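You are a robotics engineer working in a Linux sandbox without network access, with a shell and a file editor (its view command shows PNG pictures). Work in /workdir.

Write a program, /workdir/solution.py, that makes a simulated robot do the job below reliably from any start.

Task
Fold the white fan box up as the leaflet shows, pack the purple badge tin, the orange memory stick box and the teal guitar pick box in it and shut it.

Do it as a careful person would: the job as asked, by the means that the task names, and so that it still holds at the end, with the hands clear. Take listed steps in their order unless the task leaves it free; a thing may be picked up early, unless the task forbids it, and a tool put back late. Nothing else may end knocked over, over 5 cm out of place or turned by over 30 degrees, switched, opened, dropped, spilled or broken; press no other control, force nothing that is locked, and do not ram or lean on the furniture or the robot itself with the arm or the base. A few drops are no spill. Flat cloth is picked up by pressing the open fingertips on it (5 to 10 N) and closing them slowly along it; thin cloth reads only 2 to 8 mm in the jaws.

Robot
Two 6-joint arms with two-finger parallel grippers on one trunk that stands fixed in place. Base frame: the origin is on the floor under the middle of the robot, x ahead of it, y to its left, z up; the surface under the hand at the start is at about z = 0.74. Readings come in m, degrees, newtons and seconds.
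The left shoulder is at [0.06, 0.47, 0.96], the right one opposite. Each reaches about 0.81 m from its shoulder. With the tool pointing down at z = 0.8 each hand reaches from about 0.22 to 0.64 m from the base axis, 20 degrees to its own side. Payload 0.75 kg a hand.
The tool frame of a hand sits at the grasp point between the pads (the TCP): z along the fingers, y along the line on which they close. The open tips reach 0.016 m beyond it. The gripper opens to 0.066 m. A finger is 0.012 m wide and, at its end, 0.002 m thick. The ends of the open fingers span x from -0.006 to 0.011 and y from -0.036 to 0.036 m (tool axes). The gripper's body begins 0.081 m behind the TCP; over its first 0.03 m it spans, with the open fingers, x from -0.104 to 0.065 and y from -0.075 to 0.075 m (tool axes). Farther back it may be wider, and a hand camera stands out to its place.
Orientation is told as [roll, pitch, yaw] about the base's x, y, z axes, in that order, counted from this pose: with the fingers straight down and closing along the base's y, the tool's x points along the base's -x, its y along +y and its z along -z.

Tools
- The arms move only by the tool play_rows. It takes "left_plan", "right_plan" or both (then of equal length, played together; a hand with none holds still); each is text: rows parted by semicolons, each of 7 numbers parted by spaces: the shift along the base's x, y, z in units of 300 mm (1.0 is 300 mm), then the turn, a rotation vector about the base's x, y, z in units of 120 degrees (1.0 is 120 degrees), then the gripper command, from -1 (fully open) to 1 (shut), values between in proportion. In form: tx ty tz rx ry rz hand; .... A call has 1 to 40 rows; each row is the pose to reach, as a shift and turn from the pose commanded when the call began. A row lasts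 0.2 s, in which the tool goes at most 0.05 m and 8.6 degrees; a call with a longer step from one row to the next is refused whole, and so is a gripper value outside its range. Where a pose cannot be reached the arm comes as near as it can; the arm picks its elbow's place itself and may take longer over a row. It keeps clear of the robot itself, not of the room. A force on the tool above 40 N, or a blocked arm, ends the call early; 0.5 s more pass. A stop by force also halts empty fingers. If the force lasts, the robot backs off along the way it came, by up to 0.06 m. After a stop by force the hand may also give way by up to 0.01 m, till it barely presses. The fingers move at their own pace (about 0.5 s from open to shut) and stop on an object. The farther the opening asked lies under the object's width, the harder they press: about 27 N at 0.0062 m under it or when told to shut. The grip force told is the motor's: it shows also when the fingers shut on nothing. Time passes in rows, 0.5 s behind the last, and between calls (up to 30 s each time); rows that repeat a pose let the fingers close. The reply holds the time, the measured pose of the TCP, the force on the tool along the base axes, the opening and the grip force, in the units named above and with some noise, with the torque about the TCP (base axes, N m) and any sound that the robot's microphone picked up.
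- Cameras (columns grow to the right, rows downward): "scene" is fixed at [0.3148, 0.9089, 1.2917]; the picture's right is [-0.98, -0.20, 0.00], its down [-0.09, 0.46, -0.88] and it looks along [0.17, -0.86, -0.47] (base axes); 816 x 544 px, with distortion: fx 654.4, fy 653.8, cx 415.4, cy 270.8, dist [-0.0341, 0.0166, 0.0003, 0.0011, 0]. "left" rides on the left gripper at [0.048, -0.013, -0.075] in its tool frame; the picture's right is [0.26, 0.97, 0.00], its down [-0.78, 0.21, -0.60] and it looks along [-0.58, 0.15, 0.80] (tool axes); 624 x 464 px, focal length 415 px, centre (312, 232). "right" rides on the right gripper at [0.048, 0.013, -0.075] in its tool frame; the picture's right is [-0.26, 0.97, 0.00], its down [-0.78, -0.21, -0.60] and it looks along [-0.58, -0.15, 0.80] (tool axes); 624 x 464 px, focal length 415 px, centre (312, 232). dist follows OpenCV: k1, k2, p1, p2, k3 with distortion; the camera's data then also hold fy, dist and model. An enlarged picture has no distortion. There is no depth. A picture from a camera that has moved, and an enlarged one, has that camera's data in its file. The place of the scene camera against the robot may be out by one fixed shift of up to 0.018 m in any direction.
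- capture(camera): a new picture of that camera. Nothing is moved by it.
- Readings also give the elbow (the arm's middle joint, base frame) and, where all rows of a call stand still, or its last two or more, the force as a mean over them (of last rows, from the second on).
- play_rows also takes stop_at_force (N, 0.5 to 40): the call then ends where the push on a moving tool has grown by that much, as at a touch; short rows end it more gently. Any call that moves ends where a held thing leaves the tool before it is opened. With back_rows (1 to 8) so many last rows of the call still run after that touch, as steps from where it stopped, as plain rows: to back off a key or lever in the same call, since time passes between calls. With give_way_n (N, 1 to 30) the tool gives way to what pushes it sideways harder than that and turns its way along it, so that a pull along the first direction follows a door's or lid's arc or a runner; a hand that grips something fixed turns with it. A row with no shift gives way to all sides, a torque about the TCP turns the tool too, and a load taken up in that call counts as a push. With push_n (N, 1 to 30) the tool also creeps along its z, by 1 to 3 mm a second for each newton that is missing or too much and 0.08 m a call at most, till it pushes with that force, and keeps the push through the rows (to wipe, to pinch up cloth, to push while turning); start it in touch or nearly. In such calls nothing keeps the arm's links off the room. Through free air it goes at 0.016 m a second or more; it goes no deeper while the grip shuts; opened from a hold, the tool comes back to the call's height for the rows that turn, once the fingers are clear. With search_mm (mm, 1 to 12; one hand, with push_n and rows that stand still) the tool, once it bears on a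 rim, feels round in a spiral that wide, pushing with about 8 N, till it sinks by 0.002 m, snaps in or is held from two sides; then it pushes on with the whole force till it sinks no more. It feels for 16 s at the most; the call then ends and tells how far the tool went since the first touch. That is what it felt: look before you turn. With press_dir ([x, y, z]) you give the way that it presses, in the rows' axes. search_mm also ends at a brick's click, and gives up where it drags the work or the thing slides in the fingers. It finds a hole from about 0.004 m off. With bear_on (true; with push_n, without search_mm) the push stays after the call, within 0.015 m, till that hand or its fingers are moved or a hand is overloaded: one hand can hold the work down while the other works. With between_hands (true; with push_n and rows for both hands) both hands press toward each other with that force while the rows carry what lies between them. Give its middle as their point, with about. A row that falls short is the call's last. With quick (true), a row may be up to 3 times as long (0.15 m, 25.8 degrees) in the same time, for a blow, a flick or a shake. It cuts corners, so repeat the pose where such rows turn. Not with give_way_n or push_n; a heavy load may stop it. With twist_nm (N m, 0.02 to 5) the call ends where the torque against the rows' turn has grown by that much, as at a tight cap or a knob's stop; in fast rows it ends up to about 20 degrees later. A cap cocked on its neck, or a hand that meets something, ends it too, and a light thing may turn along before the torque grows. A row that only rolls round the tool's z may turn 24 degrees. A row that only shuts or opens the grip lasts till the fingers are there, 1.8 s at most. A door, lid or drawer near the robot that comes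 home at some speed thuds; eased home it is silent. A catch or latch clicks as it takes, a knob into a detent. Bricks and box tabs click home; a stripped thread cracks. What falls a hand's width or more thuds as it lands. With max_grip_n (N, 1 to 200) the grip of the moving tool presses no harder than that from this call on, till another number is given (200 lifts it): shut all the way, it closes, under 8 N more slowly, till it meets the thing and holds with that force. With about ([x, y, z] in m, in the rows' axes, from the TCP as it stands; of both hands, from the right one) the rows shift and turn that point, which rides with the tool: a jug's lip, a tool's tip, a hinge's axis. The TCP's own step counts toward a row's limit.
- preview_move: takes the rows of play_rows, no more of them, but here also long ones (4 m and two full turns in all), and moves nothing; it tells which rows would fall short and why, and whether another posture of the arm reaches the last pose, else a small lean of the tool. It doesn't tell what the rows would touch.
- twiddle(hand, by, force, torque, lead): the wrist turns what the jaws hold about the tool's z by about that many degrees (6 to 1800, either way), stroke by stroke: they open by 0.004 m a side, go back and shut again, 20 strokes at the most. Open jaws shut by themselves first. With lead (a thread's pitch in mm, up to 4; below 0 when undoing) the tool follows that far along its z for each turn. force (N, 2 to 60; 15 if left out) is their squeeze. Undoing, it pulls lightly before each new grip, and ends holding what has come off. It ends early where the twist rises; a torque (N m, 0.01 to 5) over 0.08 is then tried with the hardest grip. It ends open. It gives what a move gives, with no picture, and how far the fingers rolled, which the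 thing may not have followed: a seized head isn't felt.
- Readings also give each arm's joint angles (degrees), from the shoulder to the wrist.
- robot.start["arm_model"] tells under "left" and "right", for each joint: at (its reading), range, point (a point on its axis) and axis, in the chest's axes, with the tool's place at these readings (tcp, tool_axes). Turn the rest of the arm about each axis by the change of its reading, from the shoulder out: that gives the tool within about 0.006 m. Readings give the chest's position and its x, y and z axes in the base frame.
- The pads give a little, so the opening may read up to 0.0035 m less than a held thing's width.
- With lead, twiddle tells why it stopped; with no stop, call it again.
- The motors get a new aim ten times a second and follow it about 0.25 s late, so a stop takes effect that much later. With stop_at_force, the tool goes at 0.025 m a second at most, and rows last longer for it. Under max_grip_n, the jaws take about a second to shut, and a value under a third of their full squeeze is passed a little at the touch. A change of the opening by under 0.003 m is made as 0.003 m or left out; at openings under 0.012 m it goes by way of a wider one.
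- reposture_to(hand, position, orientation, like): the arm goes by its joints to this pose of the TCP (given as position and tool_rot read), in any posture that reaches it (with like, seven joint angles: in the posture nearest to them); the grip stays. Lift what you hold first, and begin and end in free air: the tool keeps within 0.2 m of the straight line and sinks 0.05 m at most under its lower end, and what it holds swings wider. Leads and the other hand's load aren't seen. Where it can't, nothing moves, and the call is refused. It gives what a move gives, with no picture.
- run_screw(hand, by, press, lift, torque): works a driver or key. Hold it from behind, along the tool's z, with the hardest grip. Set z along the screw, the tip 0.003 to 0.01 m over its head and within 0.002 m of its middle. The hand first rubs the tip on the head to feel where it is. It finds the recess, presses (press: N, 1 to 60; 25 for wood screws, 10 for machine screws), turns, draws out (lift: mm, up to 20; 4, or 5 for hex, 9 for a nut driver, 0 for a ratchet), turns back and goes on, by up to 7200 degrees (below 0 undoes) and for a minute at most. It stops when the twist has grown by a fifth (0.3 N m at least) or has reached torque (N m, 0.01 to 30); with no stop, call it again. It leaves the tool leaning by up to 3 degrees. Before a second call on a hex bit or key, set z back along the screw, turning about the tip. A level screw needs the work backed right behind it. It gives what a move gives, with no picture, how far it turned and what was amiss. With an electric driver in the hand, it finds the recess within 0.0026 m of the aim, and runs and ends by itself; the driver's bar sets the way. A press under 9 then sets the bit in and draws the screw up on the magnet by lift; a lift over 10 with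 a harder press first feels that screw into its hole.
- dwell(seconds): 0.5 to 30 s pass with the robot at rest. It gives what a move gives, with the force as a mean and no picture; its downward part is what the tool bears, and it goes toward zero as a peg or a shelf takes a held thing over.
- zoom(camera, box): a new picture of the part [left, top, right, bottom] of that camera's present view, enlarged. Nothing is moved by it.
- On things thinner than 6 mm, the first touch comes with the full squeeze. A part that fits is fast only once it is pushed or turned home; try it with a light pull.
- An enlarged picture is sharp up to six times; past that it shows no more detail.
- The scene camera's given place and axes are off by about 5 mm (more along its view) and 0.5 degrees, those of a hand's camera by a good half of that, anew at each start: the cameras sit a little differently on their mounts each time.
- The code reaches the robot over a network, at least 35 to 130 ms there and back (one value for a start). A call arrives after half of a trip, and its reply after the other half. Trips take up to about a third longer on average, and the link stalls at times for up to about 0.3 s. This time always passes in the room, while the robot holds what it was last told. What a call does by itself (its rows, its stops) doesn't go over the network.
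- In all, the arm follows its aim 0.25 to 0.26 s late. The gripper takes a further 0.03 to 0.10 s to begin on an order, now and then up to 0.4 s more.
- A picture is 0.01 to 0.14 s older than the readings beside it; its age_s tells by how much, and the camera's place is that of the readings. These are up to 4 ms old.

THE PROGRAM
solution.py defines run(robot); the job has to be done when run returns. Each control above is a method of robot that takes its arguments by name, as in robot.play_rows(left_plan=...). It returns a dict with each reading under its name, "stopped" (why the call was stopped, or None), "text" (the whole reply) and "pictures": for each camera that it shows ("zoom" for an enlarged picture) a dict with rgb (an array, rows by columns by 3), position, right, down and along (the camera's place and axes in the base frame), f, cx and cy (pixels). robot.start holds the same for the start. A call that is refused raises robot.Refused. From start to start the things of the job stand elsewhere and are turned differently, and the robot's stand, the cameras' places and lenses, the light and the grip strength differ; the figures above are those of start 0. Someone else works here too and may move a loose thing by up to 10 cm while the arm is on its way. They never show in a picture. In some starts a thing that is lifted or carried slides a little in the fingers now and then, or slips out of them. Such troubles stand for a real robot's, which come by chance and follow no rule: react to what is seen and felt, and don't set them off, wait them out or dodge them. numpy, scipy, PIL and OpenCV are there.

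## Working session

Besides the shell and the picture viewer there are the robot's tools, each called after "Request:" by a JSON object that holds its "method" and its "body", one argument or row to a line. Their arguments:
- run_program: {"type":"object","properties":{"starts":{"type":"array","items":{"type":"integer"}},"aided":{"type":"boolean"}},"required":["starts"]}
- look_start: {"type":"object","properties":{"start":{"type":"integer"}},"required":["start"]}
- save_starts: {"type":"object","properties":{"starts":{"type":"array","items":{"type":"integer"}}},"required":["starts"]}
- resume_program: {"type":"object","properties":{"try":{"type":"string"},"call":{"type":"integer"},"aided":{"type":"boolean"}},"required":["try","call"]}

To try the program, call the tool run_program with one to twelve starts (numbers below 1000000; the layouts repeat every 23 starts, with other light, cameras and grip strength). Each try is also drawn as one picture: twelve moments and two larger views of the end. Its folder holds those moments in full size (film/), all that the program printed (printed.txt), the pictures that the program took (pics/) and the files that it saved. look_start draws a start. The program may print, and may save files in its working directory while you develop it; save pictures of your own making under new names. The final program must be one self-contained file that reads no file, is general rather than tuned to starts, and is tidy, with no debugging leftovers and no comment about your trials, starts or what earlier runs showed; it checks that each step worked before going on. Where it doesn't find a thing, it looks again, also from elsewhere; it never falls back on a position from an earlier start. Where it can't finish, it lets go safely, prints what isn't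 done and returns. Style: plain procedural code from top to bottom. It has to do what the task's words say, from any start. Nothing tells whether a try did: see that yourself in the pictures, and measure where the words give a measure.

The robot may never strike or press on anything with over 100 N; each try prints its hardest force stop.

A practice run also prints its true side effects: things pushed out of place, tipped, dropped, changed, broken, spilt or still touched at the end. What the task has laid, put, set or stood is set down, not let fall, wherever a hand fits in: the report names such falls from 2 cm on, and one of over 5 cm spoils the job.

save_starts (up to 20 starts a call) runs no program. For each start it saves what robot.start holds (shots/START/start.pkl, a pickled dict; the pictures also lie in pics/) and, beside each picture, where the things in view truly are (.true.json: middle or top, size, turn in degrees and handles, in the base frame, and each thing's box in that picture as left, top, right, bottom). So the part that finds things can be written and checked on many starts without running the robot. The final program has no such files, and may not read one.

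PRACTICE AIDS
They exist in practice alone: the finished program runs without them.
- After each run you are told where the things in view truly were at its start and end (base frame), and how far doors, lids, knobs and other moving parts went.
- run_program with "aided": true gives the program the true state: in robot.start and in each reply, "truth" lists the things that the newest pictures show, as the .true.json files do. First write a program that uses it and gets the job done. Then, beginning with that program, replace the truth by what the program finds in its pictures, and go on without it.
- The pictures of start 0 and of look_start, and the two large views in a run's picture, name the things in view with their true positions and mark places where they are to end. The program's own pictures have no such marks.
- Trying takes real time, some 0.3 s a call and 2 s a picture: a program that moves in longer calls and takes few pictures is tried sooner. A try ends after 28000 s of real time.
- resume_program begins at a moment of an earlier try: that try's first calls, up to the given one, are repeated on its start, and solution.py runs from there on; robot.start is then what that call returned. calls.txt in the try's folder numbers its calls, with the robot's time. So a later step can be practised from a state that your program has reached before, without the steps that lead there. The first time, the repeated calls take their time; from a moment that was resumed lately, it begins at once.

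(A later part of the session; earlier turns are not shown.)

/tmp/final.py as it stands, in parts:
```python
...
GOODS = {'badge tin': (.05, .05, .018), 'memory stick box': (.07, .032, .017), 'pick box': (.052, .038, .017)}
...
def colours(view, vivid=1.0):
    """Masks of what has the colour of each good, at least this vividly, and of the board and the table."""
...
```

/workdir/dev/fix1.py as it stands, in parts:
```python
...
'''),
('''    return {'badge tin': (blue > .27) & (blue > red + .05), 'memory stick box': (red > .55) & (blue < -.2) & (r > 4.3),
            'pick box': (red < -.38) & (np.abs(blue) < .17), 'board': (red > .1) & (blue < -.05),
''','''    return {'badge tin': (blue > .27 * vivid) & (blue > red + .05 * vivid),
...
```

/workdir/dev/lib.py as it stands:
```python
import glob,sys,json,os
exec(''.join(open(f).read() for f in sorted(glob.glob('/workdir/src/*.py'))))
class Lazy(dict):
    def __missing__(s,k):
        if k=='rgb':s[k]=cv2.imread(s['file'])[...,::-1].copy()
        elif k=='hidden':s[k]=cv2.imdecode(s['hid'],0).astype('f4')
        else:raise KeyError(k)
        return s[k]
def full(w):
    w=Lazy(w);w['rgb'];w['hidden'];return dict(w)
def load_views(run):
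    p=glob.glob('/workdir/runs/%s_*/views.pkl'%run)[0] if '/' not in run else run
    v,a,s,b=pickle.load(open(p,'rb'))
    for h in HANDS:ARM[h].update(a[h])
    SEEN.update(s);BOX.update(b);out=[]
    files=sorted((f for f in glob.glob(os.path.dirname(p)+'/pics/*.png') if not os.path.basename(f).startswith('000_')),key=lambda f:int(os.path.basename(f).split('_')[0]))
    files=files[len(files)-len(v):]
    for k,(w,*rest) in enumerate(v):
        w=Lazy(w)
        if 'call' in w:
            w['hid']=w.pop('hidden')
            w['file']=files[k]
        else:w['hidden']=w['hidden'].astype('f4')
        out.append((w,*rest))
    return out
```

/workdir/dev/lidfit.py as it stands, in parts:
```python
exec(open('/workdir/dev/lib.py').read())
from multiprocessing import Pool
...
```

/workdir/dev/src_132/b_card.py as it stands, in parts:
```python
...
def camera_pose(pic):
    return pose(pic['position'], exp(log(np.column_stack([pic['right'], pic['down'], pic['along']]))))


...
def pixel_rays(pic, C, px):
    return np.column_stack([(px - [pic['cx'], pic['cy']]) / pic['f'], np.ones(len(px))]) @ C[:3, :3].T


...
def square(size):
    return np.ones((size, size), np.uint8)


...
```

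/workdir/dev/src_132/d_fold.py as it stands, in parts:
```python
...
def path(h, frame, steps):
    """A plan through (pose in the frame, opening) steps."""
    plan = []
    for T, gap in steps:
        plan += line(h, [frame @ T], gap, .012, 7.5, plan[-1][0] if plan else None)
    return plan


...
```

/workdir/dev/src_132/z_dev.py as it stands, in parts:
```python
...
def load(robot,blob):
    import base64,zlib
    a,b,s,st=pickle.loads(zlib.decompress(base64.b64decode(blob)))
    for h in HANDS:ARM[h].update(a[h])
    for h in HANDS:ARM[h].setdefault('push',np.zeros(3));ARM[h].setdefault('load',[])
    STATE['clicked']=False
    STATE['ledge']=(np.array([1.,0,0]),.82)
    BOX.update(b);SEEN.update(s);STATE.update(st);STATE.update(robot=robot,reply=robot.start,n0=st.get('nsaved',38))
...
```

```bash
cd /workdir; cat > dev/sheet.py <<'EOF'
exec(open('/workdir/dev/lib.py').read())
run=sys.argv[1];tiles=[]
for d in sorted(glob.glob('/workdir/runs/%s_start*'%run),key=lambda d:int(d.split('start')[1])):
    fs=sorted(glob.glob(d+'/pics/*_left.png'),key=lambda f:int(os.path.basename(f).split('_')[0]))
    best=None
    for f in fs[::-1]:
        im=cv2.imread(f);m=colours({'rgb':im[...,::-1]},.8)
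        if all(cv2.morphologyEx(m[n].astype('u1'),cv2.MORPH_OPEN,square(5)).sum()>1500 for n in GOODS):best=im;break
    t=[cv2.resize(x,(312,232),interpolation=cv2.INTER_AREA) for x in (best if best is not None else 0*im,cv2.imread(fs[-1]))]
    t=np.hstack(t);cv2.putText(t,d.split('start')[1],(5,22),0,.8,(0,255,255),2);tiles.append(t)
while len(tiles)%3:tiles.append(0*tiles[0])
cv2.imwrite('/tmp/sheet.png',np.vstack([np.hstack(tiles[i:i+3]) for i in range(0,len(tiles),3)]))
EOF
python3 dev/sheet.py 132
```

```text
(no output)
```

View /tmp/sheet.png

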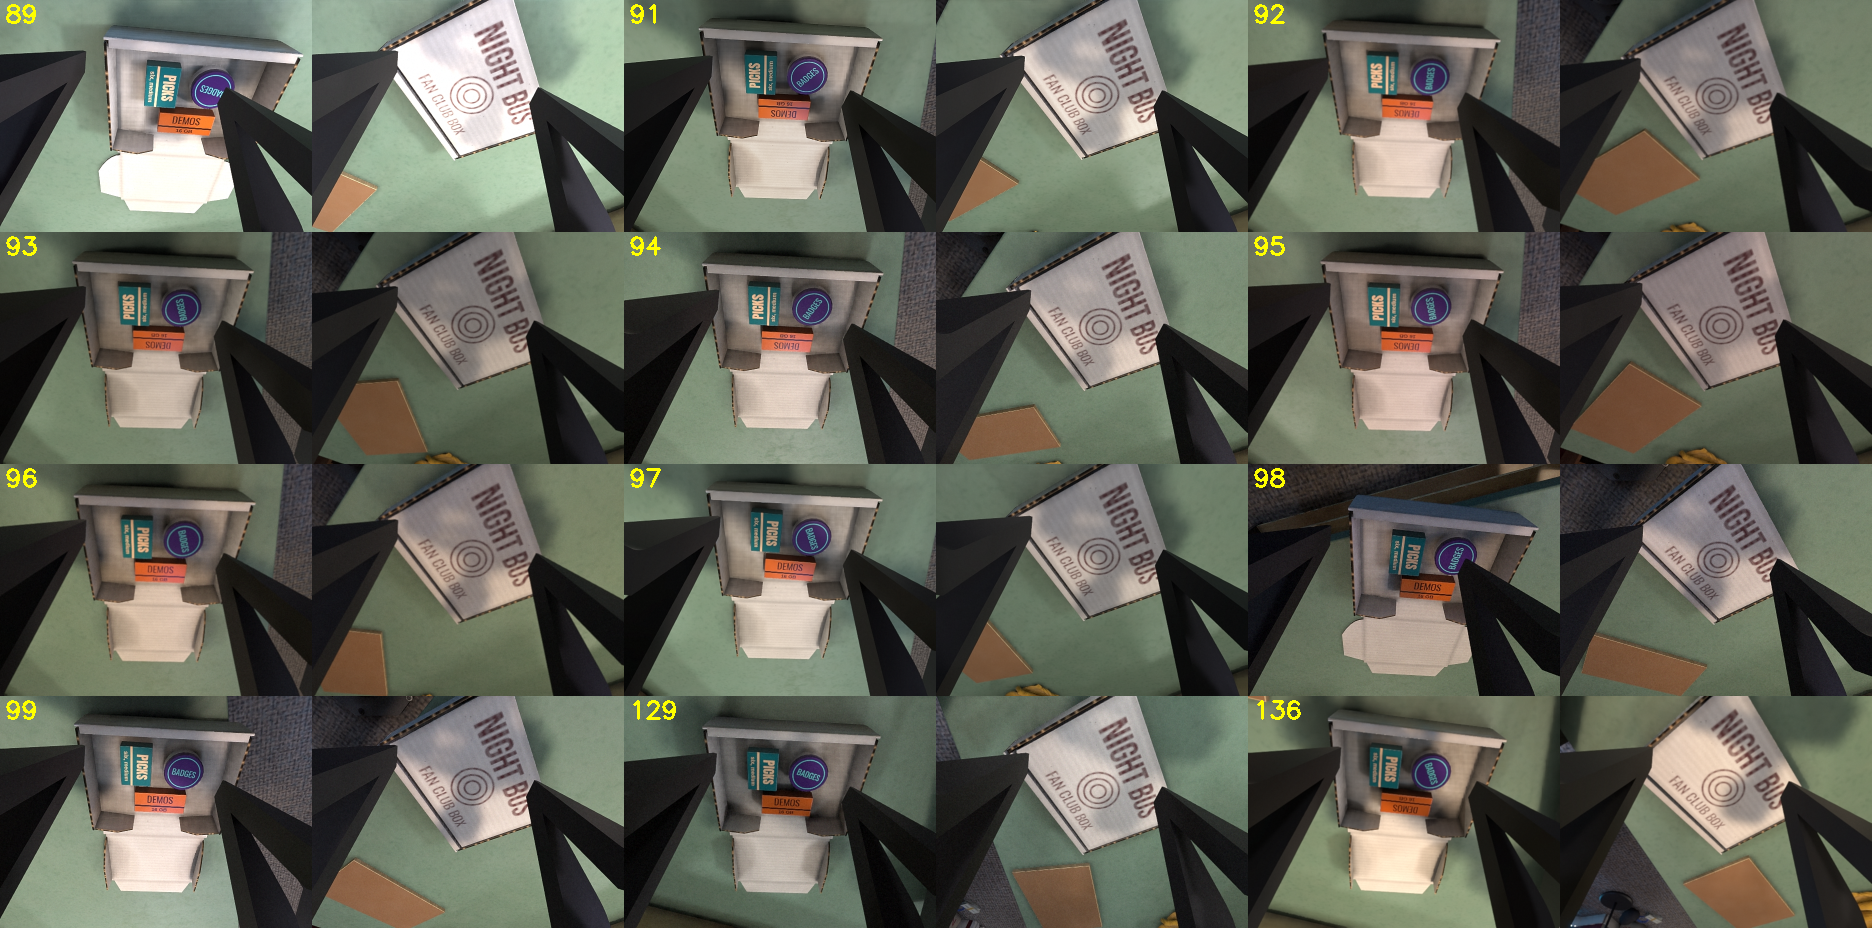

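View /workdir/runs/132_start98/film.png

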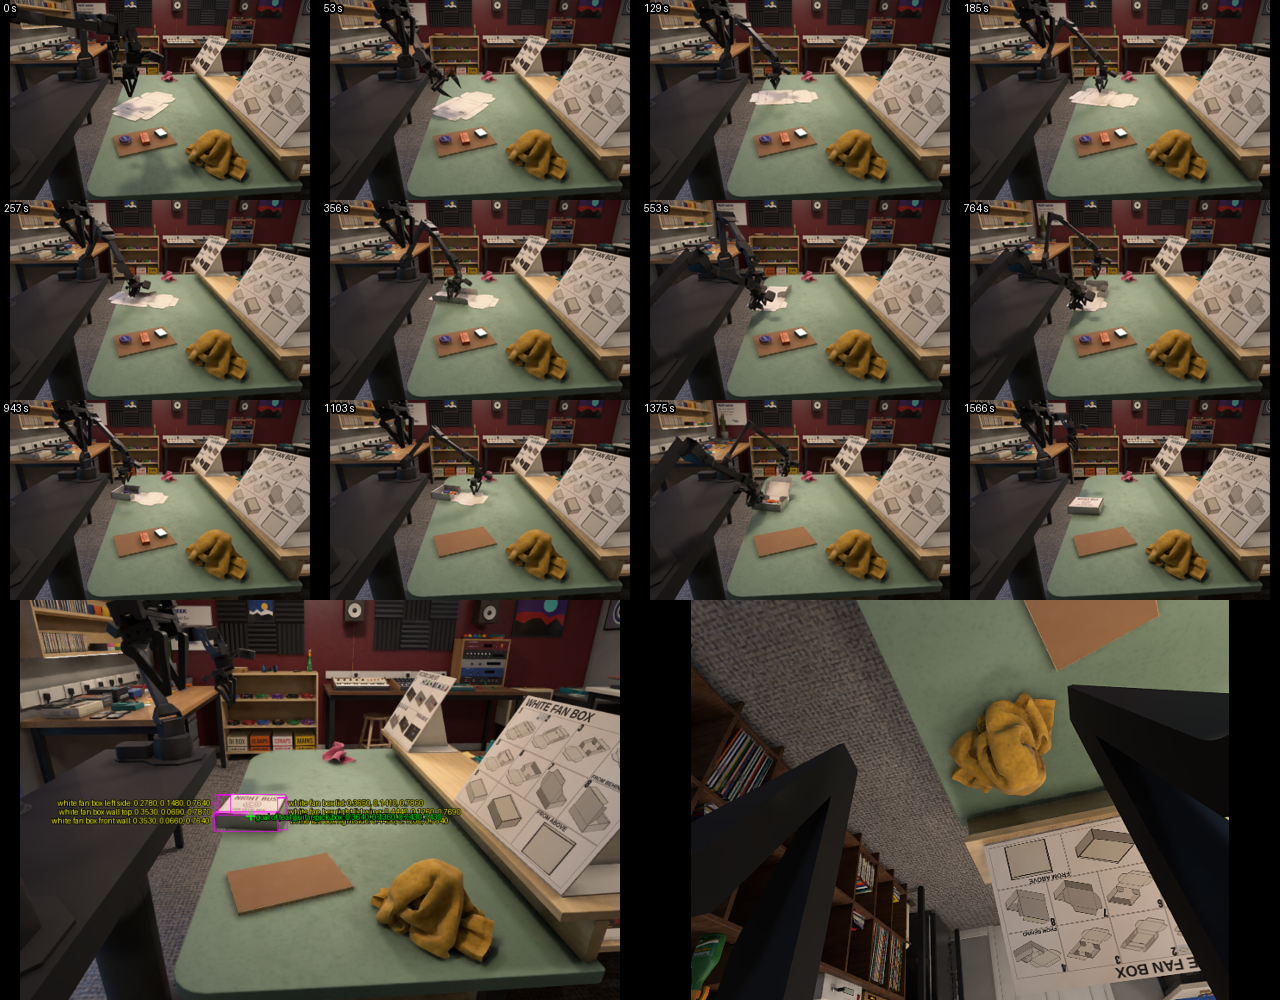

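```bash
cd /workdir; cat runs/132_start89/pics/$(ls runs/132_start89/pics | grep left.json | tail -1) | head -c 500; echo; cat > dev/track.py <<'EOF'
exec(open('/workdir/dev/lib.py').read())
for d in sorted(glob.glob('/workdir/runs/%s_start*'%sys.argv[1]),key=lambda d:int(d.split('start')[1]))[int(sys.argv[2])::2]:
    fs=sorted(glob.glob(d+'/pics/*_left.png')+glob.glob(d+'/pics/*_right.png'),key=lambda f:int(os.path.basename(f).split('_')[0]))
    tr={n:[] for n in GOODS}
    for f in fs[len(fs)//3:]:
        j=json.load(open(f[:-3]+'json'));im=cv2.imread(f)[...,::-1];m=colours({'rgb':im},.85);C=camera_pose(j)
        for n in GOODS:
            k,lab,st,c=cv2.connectedComponentsWithStats(cv2.morphologyEx(cv2.morphologyEx(m[n].astype('u1'),cv2.MORPH_OPEN,square(3)),cv2.MORPH_CLOSE,square(15)))
            if k<2:continue
            i=1+st[1:,4].argmax();r=pixel_rays(j,C,c[i][None])[0]
            if r[2]>-.4:continue
            t=(.76-C[2,3])/r[2];p=(C[:3,3]+r*t)[:2];area=st[i,4]*(t/j['f'])**2
            if .0011<area<.0036 and st[i,0]>2 and st[i,1]>2 and t<.42 and .25<p[0]<.66:
                if not tr[n] or np.linalg.norm(p-tr[n][-1])>.04:tr[n].append(p)
    print(d.split('start')[1],' | '.join(n[:3]+' '+' '.join('%.0f,%.0f'%tuple(p*100) for p in tr[n][:7]) for n in GOODS))
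EOF
python3 dev/track.py 132 0 > /tmp/a.txt 2>&1 & python3 dev/track.py 132 1 > /tmp/b.txt 2>&1; wait; cat /tmp/a.txt /tmp/b.txt | sort -n | cut -c1-200
```

```text
{"position": [0.2947, 0.2667, 0.9968], "right": [0.6936, 0.7199, 0.0274], "down": [0.5726, -0.5739, 0.5854], "along": [0.4372, -0.3904, -0.8102], "f": 414.9, "cx": 312.0, "cy": 232.0, "age_s": 0.018}
89 bad 37,-31 32,5 34,40 36,19 | mem 38,-23 32,5 39,36 38,24 | pic 36,-15 32,5 32,34 42,17
91 bad 35,-13 31,3 34,40 36,19 | mem 29,4 38,36 41,23 37,24 | pic 31,-27 31,3 32,35 41,17
92 bad 44,-2 30,3 34,39 35,18 | mem 41,-10 30,5 38,36 39,22 | pic 41,-18 30,5 32,34 40,17
93 bad 38,-11 31,0 34,38 34,17 | mem 41,-18 42,-13 41,-18 42,-13 31,1 37,33 38,21 | pic 47,-21 31,1 31,33 39,15
94 bad 49,-12 33,4 35,40 36,19 | mem 42,-17 47,-13 33,4 38,35 39,24 | pic 39,-25 33,4 33,35 41,17
95 bad 45,-0 45,-5 44,-1 29,6 35,40 37,18 | mem 42,-8 42,-12 42,-8 41,-13 29,6 40,35 42,22 | pic 43,-16 41,-19 30,6 35,34 43,16
96 bad 44,-27 32,4 36,39 36,17 | mem 42,-19 32,4 39,34 41,21 | pic 36,-14 31,4 33,33 42,16
97 bad 41,-18 32,5 35,40 36,18 | mem 36,-13 32,5 38,36 41,22 | pic 32,5 32,35 41,16
98 bad 39,-21 33,3 33,39 41,9 34,40 35,20 32,13 | mem 46,-19 33,3 37,36 38,21 35,18 | pic 53,-17 33,3 34,33 41,18 38,13
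99 bad 33,3 34,39 35,18 | mem 46,-17 33,3 37,33 39,21 | pic 38,-19 33,3 31,33 40,15
129 bad 56,-19 33,1 34,40 35,19 | mem 52,-12 33,1 41,1 32,2 38,35 39,23 | pic 45,-8 32,2 32,34 41,17
136 bad 32,3 34,39 33,16 | mem 56,-8 34,3 38,34 37,20 | pic 49,-5 38,38 34,1 32,33 39,14
```

```bash
cd /workdir; cat > /tmp/t3.py <<'EOF'
exec(open('/workdir/dev/lib.py').read())
tiles=[]
for s,n,q in ((129,'memory stick box',(.41,.01)),(98,'badge tin',(.41,.09)),(136,'pick box',(.38,.38))):
    d='/workdir/runs/132_start%d'%s
    fs=sorted(glob.glob(d+'/pics/*_left.png')+glob.glob(d+'/pics/*_right.png'),key=lambda f:int(os.path.basename(f).split('_')[0]))
    for a,f in list(enumerate(fs))[len(fs)//3:]:
        j=json.load(open(f[:-3]+'json'));im=cv2.imread(f)[...,::-1];m=colours({'rgb':im},.85);C=camera_pose(j)
        k,lab,st,c=cv2.connectedComponentsWithStats(cv2.morphologyEx(cv2.morphologyEx(m[n].astype('u1'),cv2.MORPH_OPEN,square(3)),cv2.MORPH_CLOSE,square(15)))
        if k<2:continue
        i=1+st[1:,4].argmax();r=pixel_rays(j,C,c[i][None])[0];t=(.76-C[2,3])/r[2];p=(C[:3,3]+r*t)[:2];area=st[i,4]*(t/j['f'])**2
        if np.linalg.norm(p-q)<.01 and .0011<area<.0036:
            row=[]
            for g in fs[a-3:a+2]:
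                x=cv2.resize(cv2.imread(g),(312,232),interpolation=cv2.INTER_AREA);cv2.putText(x,'%d %s'%(s,os.path.basename(g)[:-4]),(5,20),0,.6,(0,255,255),2);row.append(x)
            tiles.append(np.hstack(row));break
cv2.imwrite('/tmp/v.png',np.vstack(tiles))
EOF
python3 /tmp/t3.py
```

```text
(no output)
```

View /tmp/v.png

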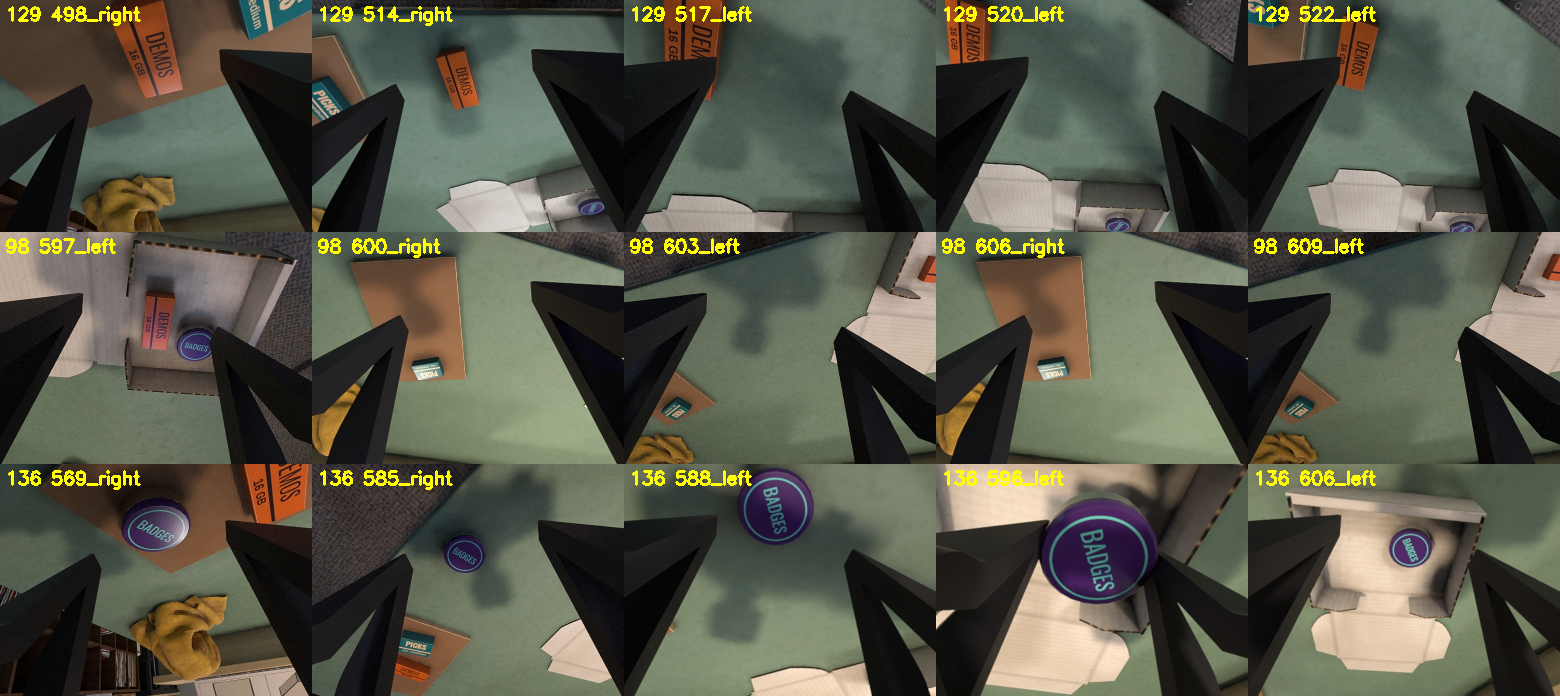

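```bash
cd /workdir; cmp solution.py dev/final_132.py && echo same; df -h /workdir | tail -1
```

```text
same
/dev/vda        252G  9.9G   72G  13% /
```

Request:
{"method": "run_program", "body": {
  "starts": [100,101,102,103,104,105,107,108,109,110,111,121]
}}

```text
start 100: the program ran to its end; ended at 1394 s after 757 calls; force stops 0; side effects: none; picture: runs/133_start100/film.png
truly, at the start (base frame, m): white fan box middle [0.441, 0.144, 0.741], turned -16.0 degrees; purple badge tin middle [0.394, -0.254, 0.758], turned 22.0 degrees; white fan box inside top [0.442, 0.146, 0.743], turned -16.0 degrees; orange memory stick box middle [0.4, -0.174, 0.757], turned 3.0 degrees; teal guitar pick box middle [0.372, -0.1, 0.757], turned 19.0 degrees; white fan box left front ear middle [0.31, 0.083, 0.741], turned to -0.0 degrees (shut 90.0, open 0.0); white fan box left side middle [0.336, 0.174, 0.741], turned to 0.0 degrees (shut 90.0, open 0.0); white fan box front wall middle [0.416, 0.056, 0.741], turned to -0.0 degrees (shut 90.0, open 0.0); white fan box wall top middle [0.409, 0.031, 0.741], turned to -0.0 degrees (shut 90.0, open 0.0); white fan box inner wall middle [0.402, 0.006, 0.741], turned to 0.0 degrees (shut 90.0, open 0.0); brown goods board middle [0.39, -0.176, 0.744], turned 10.0 degrees; white fan box left back ear middle [0.362, 0.262, 0.741], turned to 0.0 degrees (shut 90.0, open 0.0); white fan box back wall middle [0.467, 0.232, 0.741], turned to -0.0 degrees (shut 90.0, open 0.0); white fan box right front ear middle [0.52, 0.023, 0.741], turned to -0.0 degrees (shut 90.0, open 0.0); white fan box right side middle [0.546, 0.114, 0.741], turned to 0.0 degrees (shut 90.0, open 0.0); white fan box left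 lid wing middle [0.396, 0.345, 0.741], turned to 0.0 degrees (shut 90.0, open 0.0)
truly, at the end (base frame, m): white fan box middle [0.39, 0.178, 0.741], turned -17.0 degrees; white fan box inside top [0.391, 0.18, 0.743], turned -17.0 degrees; white fan box left back ear middle [0.351, 0.259, 0.764], turned to 89.3 degrees (shut 90.0, open 0.0); white fan box left lid wing middle [0.312, 0.206, 0.77], turned to 87.6 degrees (shut 90.0, open 0.0); white fan box left side middle [0.307, 0.203, 0.764], turned to 89.4 degrees (shut 90.0, open 0.0); white fan box back wall middle [0.41, 0.245, 0.764], turned to 87.2 degrees (shut 90.0, open 0.0); white fan box lid middle [0.392, 0.185, 0.786], turned to 92.8 degrees (shut 90.0, open 0.0); white fan box wall top middle [0.371, 0.115, 0.787], turned to 86.8 degrees (shut 90.0, open 0.0); white fan box lid flap middle [0.374, 0.123, 0.768], turned to 86.7 degrees (shut 90.0, open 0.0); white fan box inner wall middle [0.373, 0.118, 0.765], turned to 92.3 degrees (shut 90.0, open 0.0); white fan box front wall middle [0.371, 0.111, 0.764], turned to 89.3 degrees (shut 90.0, open 0.0); white fan box right lid wing middle [0.47, 0.159, 0.77], turned to 91.0 degrees (shut 90.0, open 0.0); white fan box right side middle [0.474, 0.153, 0.764], turned to 89.2 degrees (shut 90.0, open 0.0)
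truly, parts that move: white fan box left front ear turns from 90 (shut) to 0 (open) degrees: -0 at the start, -27.7 to 156.9 on the way, 89.6 at the end; white fan box left side turns from 90 (shut) to 0 (open) degrees: 0 at the start, 0 to 149.2 on the way, 89.4 at the end; white fan box front wall turns from 90 (shut) to 0 (open) degrees: -0 at the start, -0.1 to 91 on the way, 89.3 at the end; white fan box wall top turns from 90 (shut) to 0 (open) degrees: -0 at the start, -0 to 89.5 on the way, 86.8 at the end; white fan box inner wall turns from 90 (shut) to 0 (open) degrees: 0 at the start, 0 to 120.8 on the way, 92.3 at the end; white fan box left back ear turns from 90 (shut) to 0 (open) degrees: 0 at the start, -27.9 to 155.8 on the way, 89.3 at the end; white fan box back wall turns from 90 (shut) to 0 (open) degrees: -0 at the start, -0.8 to 90.6 on the way, 87.2 at the end; white fan box right front ear turns from 90 (shut) to 0 (open) degrees: -0 at the start, -28.3 to 158.7 on the way, 89.6 at the end
The box is folded, packed and shut.

start 101: the program ran to its end; ended at 1348 s after 752 calls; force stops 1, the hardest at 45 N; side effects: none; picture: runs/133_start101/film.png
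truly, at the start (base frame, m): white fan box middle [0.512, 0.195, 0.741], turned 0.0 degrees; purple badge tin middle [0.342, -0.202, 0.758], turned -13.0 degrees; white fan box inside top [0.512, 0.196, 0.743], turned 0.0 degrees; orange memory stick box middle [0.394, -0.14, 0.757], turned -32.0 degrees; teal guitar pick box middle [0.413, -0.063, 0.757], turned -16.0 degrees; white fan box left side middle [0.403, 0.194, 0.741], turned to 0.0 degrees (shut 90.0, open 0.0); white fan box left back ear middle [0.402, 0.285, 0.741], turned to 0.0 degrees (shut 90.0, open 0.0); white fan box left front ear middle [0.404, 0.1, 0.741], turned to -0.0 degrees (shut 90.0, open 0.0); brown goods board middle [0.384, -0.135, 0.744], turned -25.0 degrees; white fan box back wall middle [0.511, 0.287, 0.741], turned to -0.0 degrees (shut 90.0, open 0.0); white fan box front wall middle [0.513, 0.103, 0.741], turned to -0.0 degrees (shut 90.0, open 0.0); white fan box left lid wing middle [0.412, 0.375, 0.741], turned to 0.0 degrees (shut 90.0, open 0.0); white fan box wall top middle [0.513, 0.077, 0.741], turned to -0.0 degrees (shut 90.0, open 0.0); white fan box inner wall middle [0.513, 0.052, 0.741], turned to 0.0 degrees (shut 90.0, open 0.0); white fan box lid middle [0.511, 0.373, 0.741], turned to 0.0 degrees (shut 90.0, open 0.0); white fan box right side middle [0.621, 0.196, 0.741], turned to 0.0 degrees (shut 90.0, open 0.0)
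truly, at the end (base frame, m): white fan box middle [0.384, 0.181, 0.741], turned -18.0 degrees; white fan box inside top [0.384, 0.182, 0.743], turned -18.0 degrees; white fan box left back ear middle [0.346, 0.263, 0.764], turned to 89.3 degrees (shut 90.0, open 0.0); white fan box left lid wing middle [0.308, 0.21, 0.77], turned to 92.7 degrees (shut 90.0, open 0.0); white fan box left side middle [0.301, 0.208, 0.764], turned to 89.2 degrees (shut 90.0, open 0.0); white fan box lid middle [0.386, 0.187, 0.786], turned to 92.9 degrees (shut 90.0, open 0.0); white fan box back wall middle [0.406, 0.247, 0.764], turned to 87.2 degrees (shut 90.0, open 0.0); white fan box left front ear middle [0.308, 0.136, 0.764], turned to 89.6 degrees (shut 90.0, open 0.0); white fan box wall top middle [0.363, 0.118, 0.787], turned to 88.0 degrees (shut 90.0, open 0.0); white fan box lid flap middle [0.366, 0.126, 0.768], turned to 86.6 degrees (shut 90.0, open 0.0); white fan box inner wall middle [0.364, 0.122, 0.765], turned to 91.1 degrees (shut 90.0, open 0.0); white fan box front wall middle [0.362, 0.115, 0.764], turned to 89.3 degrees (shut 90.0, open 0.0); white fan box right lid wing middle [0.462, 0.159, 0.77], turned to 93.6 degrees (shut 90.0, open 0.0); white fan box right side middle [0.466, 0.153, 0.764], turned to 89.2 degrees (shut 90.0, open 0.0)
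truly, parts that move: white fan box left side turns from 90 (shut) to 0 (open) degrees: 0 at the start, 0 to 149.6 on the way, 89.2 at the end; white fan box left back ear turns from 90 (shut) to 0 (open) degrees: 0 at the start, -29.1 to 155.4 on the way, 89.3 at the end; white fan box left front ear turns from 90 (shut) to 0 (open) degrees: -0 at the start, -28.9 to 154 on the way, 89.6 at the end; white fan box back wall turns from 90 (shut) to 0 (open) degrees: -0 at the start, -0.8 to 90.6 on the way, 87.2 at the end; white fan box front wall turns from 90 (shut) to 0 (open) degrees: -0 at the start, -0.1 to 91 on the way, 89.3 at the end; white fan box left lid wing turns from 90 (shut) to 0 (open) degrees: 0 at the start, 0 to 166.1 on the way, 92.7 at the end; white fan box wall top turns from 90 (shut) to 0 (open) degrees: -0 at the start, -0 to 90.3 on the way, 88 at the end; white fan box inner wall turns from 90 (shut) to 0 (open) degrees: 0 at the start, 0 to 110.5 on the way, 91.1 at the end
The box is folded, packed and shut.

start 102: the program ran to its end; ended at 1278 s after 740 calls; force stops 2, the hardest at 48 N; side effects: none; picture: runs/133_start102/film.png
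truly, at the start (base frame, m): white fan box middle [0.458, 0.287, 0.741], turned -47.0 degrees; purple badge tin middle [0.396, 0.032, 0.758], turned -160.0 degrees; white fan box inside top [0.459, 0.289, 0.743], turned -47.0 degrees; orange memory stick box middle [0.387, -0.048, 0.757], turned -179.0 degrees; teal guitar pick box middle [0.413, -0.123, 0.757], turned -163.0 degrees; white fan box front wall middle [0.39, 0.225, 0.741], turned to -0.0 degrees (shut 90.0, open 0.0); white fan box wall top middle [0.371, 0.208, 0.741], turned to -0.0 degrees (shut 90.0, open 0.0); white fan box left front ear middle [0.315, 0.303, 0.741], turned to -0.0 degrees (shut 90.0, open 0.0); white fan box inner wall middle [0.353, 0.19, 0.741], turned to 0.0 degrees (shut 90.0, open 0.0); brown goods board middle [0.397, -0.046, 0.744], turned -172.0 degrees; white fan box left side middle [0.384, 0.368, 0.741], turned to 0.0 degrees (shut 90.0, open 0.0); white fan box right front ear middle [0.463, 0.143, 0.741], turned to -0.0 degrees (shut 90.0, open 0.0); white fan box right side middle [0.532, 0.207, 0.741], turned to 0.0 degrees (shut 90.0, open 0.0); white fan box back wall middle [0.525, 0.35, 0.741], turned to -0.0 degrees (shut 90.0, open 0.0); white fan box left back ear middle [0.451, 0.429, 0.741], turned to 0.0 degrees (shut 90.0, open 0.0); white fan box right back ear middle [0.599, 0.269, 0.741], turned to 0.0 degrees (shut 90.0, open 0.0)
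truly, at the end (base frame, m): white fan box middle [0.389, 0.174, 0.741], turned -19.0 degrees; white fan box inside top [0.39, 0.176, 0.743], turned -19.0 degrees; white fan box left back ear middle [0.352, 0.256, 0.764], turned to 89.3 degrees (shut 90.0, open 0.0); white fan box left lid wing middle [0.314, 0.204, 0.77], turned to 92.7 degrees (shut 90.0, open 0.0); white fan box left side middle [0.307, 0.202, 0.764], turned to 89.2 degrees (shut 90.0, open 0.0); white fan box back wall middle [0.412, 0.24, 0.764], turned to 87.2 degrees (shut 90.0, open 0.0); white fan box lid middle [0.391, 0.181, 0.786], turned to 92.8 degrees (shut 90.0, open 0.0); white fan box left front ear middle [0.313, 0.131, 0.764], turned to 89.6 degrees (shut 90.0, open 0.0); white fan box wall top middle [0.368, 0.111, 0.787], turned to 86.8 degrees (shut 90.0, open 0.0); white fan box lid flap middle [0.37, 0.119, 0.768], turned to 86.7 degrees (shut 90.0, open 0.0); white fan box inner wall middle [0.369, 0.115, 0.765], turned to 92.3 degrees (shut 90.0, open 0.0); white fan box right lid wing middle [0.467, 0.152, 0.77], turned to 94.0 degrees (shut 90.0, open 0.0); white fan box front wall middle [0.367, 0.108, 0.764], turned to 89.3 degrees (shut 90.0, open 0.0); white fan box right side middle [0.471, 0.146, 0.764], turned to 89.2 degrees (shut 90.0, open 0.0)
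truly, parts that move: white fan box front wall turns from 90 (shut) to 0 (open) degrees: -0 at the start, -0.1 to 91.1 on the way, 89.3 at the end; white fan box wall top turns from 90 (shut) to 0 (open) degrees: -0 at the start, -0 to 89.2 on the way, 86.8 at the end; white fan box left front ear turns from 90 (shut) to 0 (open) degrees: -0 at the start, -28 to 155.5 on the way, 89.6 at the end; white fan box inner wall turns from 90 (shut) to 0 (open) degrees: 0 at the start, 0 to 119.9 on the way, 92.3 at the end; white fan box left side turns from 90 (shut) to 0 (open) degrees: 0 at the start, 0 to 149.4 on the way, 89.2 at the end; white fan box right front ear turns from 90 (shut) to 0 (open) degrees: -0 at the start, -29.8 to 157.8 on the way, 89.6 at the end; white fan box right side turns from 90 (shut) to 0 (open) degrees: 0 at the start, 0 to 149.7 on the way, 89.2 at the end; white fan box back wall turns from 90 (shut) to 0 (open) degrees: -0 at the start, -0.9 to 90.6 on the way, 87.2 at the end
The box is folded, packed and shut.

start 103: the program ran to its end; ended at 1267 s after 741 calls; force stops 2, the hardest at 43 N; side effects: none; picture: runs/133_start103/film.png
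truly, at the start (base frame, m): white fan box middle [0.334, 0.275, 0.741], turned -112.0 degrees; purple badge tin middle [0.45, -0.057, 0.758], turned 131.0 degrees; white fan box inside top [0.335, 0.274, 0.743], turned -112.0 degrees; orange memory stick box middle [0.372, -0.077, 0.757], turned 112.0 degrees; teal guitar pick box middle [0.311, -0.128, 0.757], turned 128.0 degrees; white fan box back wall middle [0.418, 0.24, 0.741], turned to -0.0 degrees (shut 90.0, open 0.0); white fan box left side middle [0.375, 0.376, 0.741], turned to 0.0 degrees (shut 90.0, open 0.0); white fan box left back ear middle [0.459, 0.341, 0.741], turned to 0.0 degrees (shut 90.0, open 0.0); white fan box right side middle [0.292, 0.174, 0.741], turned to 0.0 degrees (shut 90.0, open 0.0); white fan box right back ear middle [0.377, 0.139, 0.741], turned to 0.0 degrees (shut 90.0, open 0.0); white fan box front wall middle [0.249, 0.31, 0.741], turned to -0.0 degrees (shut 90.0, open 0.0); white fan box lid middle [0.499, 0.207, 0.741], turned to -0.0 degrees (shut 90.0, open 0.0); white fan box wall top middle [0.225, 0.319, 0.741], turned to -0.0 degrees (shut 90.0, open 0.0); white fan box left lid wing middle [0.539, 0.298, 0.741], turned to 0.0 degrees (shut 90.0, open 0.0); white fan box left front ear middle [0.288, 0.411, 0.741], turned to -0.0 degrees (shut 90.0, open 0.0); white fan box right lid wing middle [0.464, 0.115, 0.741], turned to 0.0 degrees (shut 90.0, open 0.0)
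truly, at the end (base frame, m): white fan box middle [0.388, 0.184, 0.741], turned -18.0 degrees; white fan box inside top [0.388, 0.185, 0.743], turned -18.0 degrees; white fan box left lid wing middle [0.312, 0.214, 0.769], turned to 90.8 degrees (shut 90.0, open 0.0); white fan box left side middle [0.305, 0.211, 0.764], turned to 89.2 degrees (shut 90.0, open 0.0); white fan box lid middle [0.39, 0.19, 0.786], turned to 93.1 degrees (shut 90.0, open 0.0); white fan box back wall middle [0.41, 0.25, 0.764], turned to 87.2 degrees (shut 90.0, open 0.0); white fan box left front ear middle [0.312, 0.14, 0.764], turned to 89.6 degrees (shut 90.0, open 0.0); white fan box wall top middle [0.367, 0.121, 0.787], turned to 89.8 degrees (shut 90.0, open 0.0); white fan box lid flap middle [0.369, 0.128, 0.768], turned to 84.9 degrees (shut 90.0, open 0.0); white fan box inner wall middle [0.368, 0.124, 0.764], turned to 90.7 degrees (shut 90.0, open 0.0); white fan box front wall middle [0.366, 0.118, 0.764], turned to 89.4 degrees (shut 90.0, open 0.0); white fan box right lid wing middle [0.466, 0.162, 0.769], turned to 92.3 degrees (shut 90.0, open 0.0); white fan box right side middle [0.47, 0.156, 0.764], turned to 89.2 degrees (shut 90.0, open 0.0)
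truly, parts that move: white fan box back wall turns from 90 (shut) to 0 (open) degrees: -0 at the start, -0.7 to 90.6 on the way, 87.2 at the end; white fan box left side turns from 90 (shut) to 0 (open) degrees: 0 at the start, 0 to 149.2 on the way, 89.2 at the end; white fan box left back ear turns from 90 (shut) to 0 (open) degrees: 0 at the start, -27.8 to 154.5 on the way, 89.3 at the end; white fan box right side turns from 90 (shut) to 0 (open) degrees: 0 at the start, 0 to 149.6 on the way, 89.2 at the end; white fan box right back ear turns from 90 (shut) to 0 (open) degrees: 0 at the start, -29.2 to 155.5 on the way, 89.3 at the end; white fan box front wall turns from 90 (shut) to 0 (open) degrees: -0 at the start, -0.1 to 91.1 on the way, 89.4 at the end; white fan box lid turns from 90 (shut) to 0 (open) degrees: -0 at the start, -0.3 to 93.1 on the way, 93.1 at the end; white fan box wall top turns from 90 (shut) to 0 (open) degrees: -0 at the start, -0 to 90.5 on the way, 89.8 at the end
The box is folded, packed and shut.

start 104: the program ran to its end; ended at 1262 s after 738 calls; force stops 0; side effects: none; picture: runs/133_start104/film.png
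truly, at the start (base frame, m): white fan box middle [0.391, 0.304, 0.741], turned -29.0 degrees; purple badge tin middle [0.296, -0.05, 0.758], turned -87.0 degrees; white fan box inside top [0.391, 0.305, 0.743], turned -29.0 degrees; orange memory stick box middle [0.37, -0.082, 0.757], turned -106.0 degrees; teal guitar pick box middle [0.449, -0.08, 0.757], turned -90.0 degrees; brown goods board middle [0.371, -0.072, 0.744], turned -99.0 degrees; white fan box back wall middle [0.434, 0.384, 0.741], turned to -0.0 degrees (shut 90.0, open 0.0); white fan box lid middle [0.476, 0.46, 0.741], turned to 0.0 degrees (shut 90.0, open 0.0); white fan box left back ear middle [0.339, 0.436, 0.741], turned to 0.0 degrees (shut 90.0, open 0.0); white fan box inner wall middle [0.322, 0.178, 0.741], turned to 0.0 degrees (shut 90.0, open 0.0); white fan box right back ear middle [0.53, 0.332, 0.741], turned to 0.0 degrees (shut 90.0, open 0.0); white fan box left lid wing middle [0.39, 0.51, 0.741], turned to 0.0 degrees (shut 90.0, open 0.0); white fan box left side middle [0.295, 0.356, 0.741], turned to 0.0 degrees (shut 90.0, open 0.0); white fan box right lid wing middle [0.564, 0.416, 0.741], turned to 0.0 degrees (shut 90.0, open 0.0); white fan box wall top middle [0.334, 0.2, 0.741], turned to -0.0 degrees (shut 90.0, open 0.0); white fan box right side middle [0.487, 0.252, 0.741], turned to 0.0 degrees (shut 90.0, open 0.0)
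truly, at the end (base frame, m): white fan box middle [0.379, 0.185, 0.741], turned -21.0 degrees; white fan box inside top [0.38, 0.187, 0.743], turned -21.0 degrees; white fan box left back ear middle [0.345, 0.269, 0.764], turned to 89.4 degrees (shut 90.0, open 0.0); white fan box left lid wing middle [0.304, 0.218, 0.769], turned to 90.3 degrees (shut 90.0, open 0.0); white fan box left side middle [0.298, 0.216, 0.764], turned to 89.2 degrees (shut 90.0, open 0.0); white fan box lid middle [0.382, 0.192, 0.786], turned to 92.9 degrees (shut 90.0, open 0.0); white fan box back wall middle [0.404, 0.251, 0.764], turned to 87.2 degrees (shut 90.0, open 0.0); white fan box left front ear middle [0.302, 0.144, 0.764], turned to 89.6 degrees (shut 90.0, open 0.0); white fan box wall top middle [0.356, 0.124, 0.787], turned to 87.9 degrees (shut 90.0, open 0.0); white fan box lid flap middle [0.359, 0.131, 0.768], turned to 85.3 degrees (shut 90.0, open 0.0); white fan box inner wall middle [0.357, 0.127, 0.765], turned to 92.4 degrees (shut 90.0, open 0.0); white fan box front wall middle [0.355, 0.12, 0.764], turned to 89.4 degrees (shut 90.0, open 0.0); white fan box right lid wing middle [0.458, 0.16, 0.769], turned to 89.4 degrees (shut 90.0, open 0.0); white fan box right side middle [0.461, 0.155, 0.764], turned to 89.2 degrees (shut 90.0, open 0.0)
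truly, parts that move: white fan box back wall turns from 90 (shut) to 0 (open) degrees: -0 at the start, -1.7 to 90.6 on the way, 87.2 at the end; white fan box lid turns from 90 (shut) to 0 (open) degrees: 0 at the start, -0.2 to 92.9 on the way, 92.9 at the end; white fan box left back ear turns from 90 (shut) to 0 (open) degrees: 0 at the start, -31.7 to 152.5 on the way, 89.4 at the end; white fan box inner wall turns from 90 (shut) to 0 (open) degrees: 0 at the start, 0 to 122.5 on the way, 92.4 at the end; white fan box right back ear turns from 90 (shut) to 0 (open) degrees: 0 at the start, -29.3 to 156.7 on the way, 89.4 at the end; white fan box left lid wing turns from 90 (shut) to 0 (open) degrees: 0 at the start, 0 to 169.4 on the way, 90.3 at the end; white fan box left side turns from 90 (shut) to 0 (open) degrees: 0 at the start, 0 to 150.3 on the way, 89.2 at the end; white fan box right lid wing turns from 90 (shut) to 0 (open) degrees: 0 at the start, 0 to 166.8 on the way, 89.4 at the end
The box is folded, packed and shut.

start 105: the program ran to its end; ended at 1324 s after 741 calls; force stops 3, the hardest at 46 N; side effects: none; picture: runs/133_start105/film.png
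truly, at the start (base frame, m): white fan box middle [0.411, 0.211, 0.741], turned -89.0 degrees; purple badge tin middle [0.391, -0.155, 0.758], turned 15.0 degrees; white fan box inside top [0.413, 0.211, 0.743], turned -89.0 degrees; orange memory stick box middle [0.407, -0.077, 0.757], turned -4.0 degrees; teal guitar pick box middle [0.388, 0.001, 0.757], turned 12.0 degrees; white fan box front wall middle [0.32, 0.209, 0.741], turned to -0.0 degrees (shut 90.0, open 0.0); white fan box wall top middle [0.294, 0.208, 0.741], turned to -0.0 degrees (shut 90.0, open 0.0); brown goods board middle [0.397, -0.077, 0.744], turned 3.0 degrees; white fan box inner wall middle [0.268, 0.207, 0.741], turned to 0.0 degrees (shut 90.0, open 0.0); white fan box left front ear middle [0.315, 0.318, 0.741], turned to -0.0 degrees (shut 90.0, open 0.0); white fan box left side middle [0.409, 0.32, 0.741], turned to 0.0 degrees (shut 90.0, open 0.0); white fan box right front ear middle [0.32, 0.1, 0.741], turned to -0.0 degrees (shut 90.0, open 0.0); white fan box right side middle [0.414, 0.102, 0.741], turned to 0.0 degrees (shut 90.0, open 0.0); white fan box back wall middle [0.503, 0.213, 0.741], turned to -0.0 degrees (shut 90.0, open 0.0); white fan box left back ear middle [0.5, 0.322, 0.741], turned to 0.0 degrees (shut 90.0, open 0.0); white fan box right back ear middle [0.505, 0.104, 0.741], turned to 0.0 degrees (shut 90.0, open 0.0)
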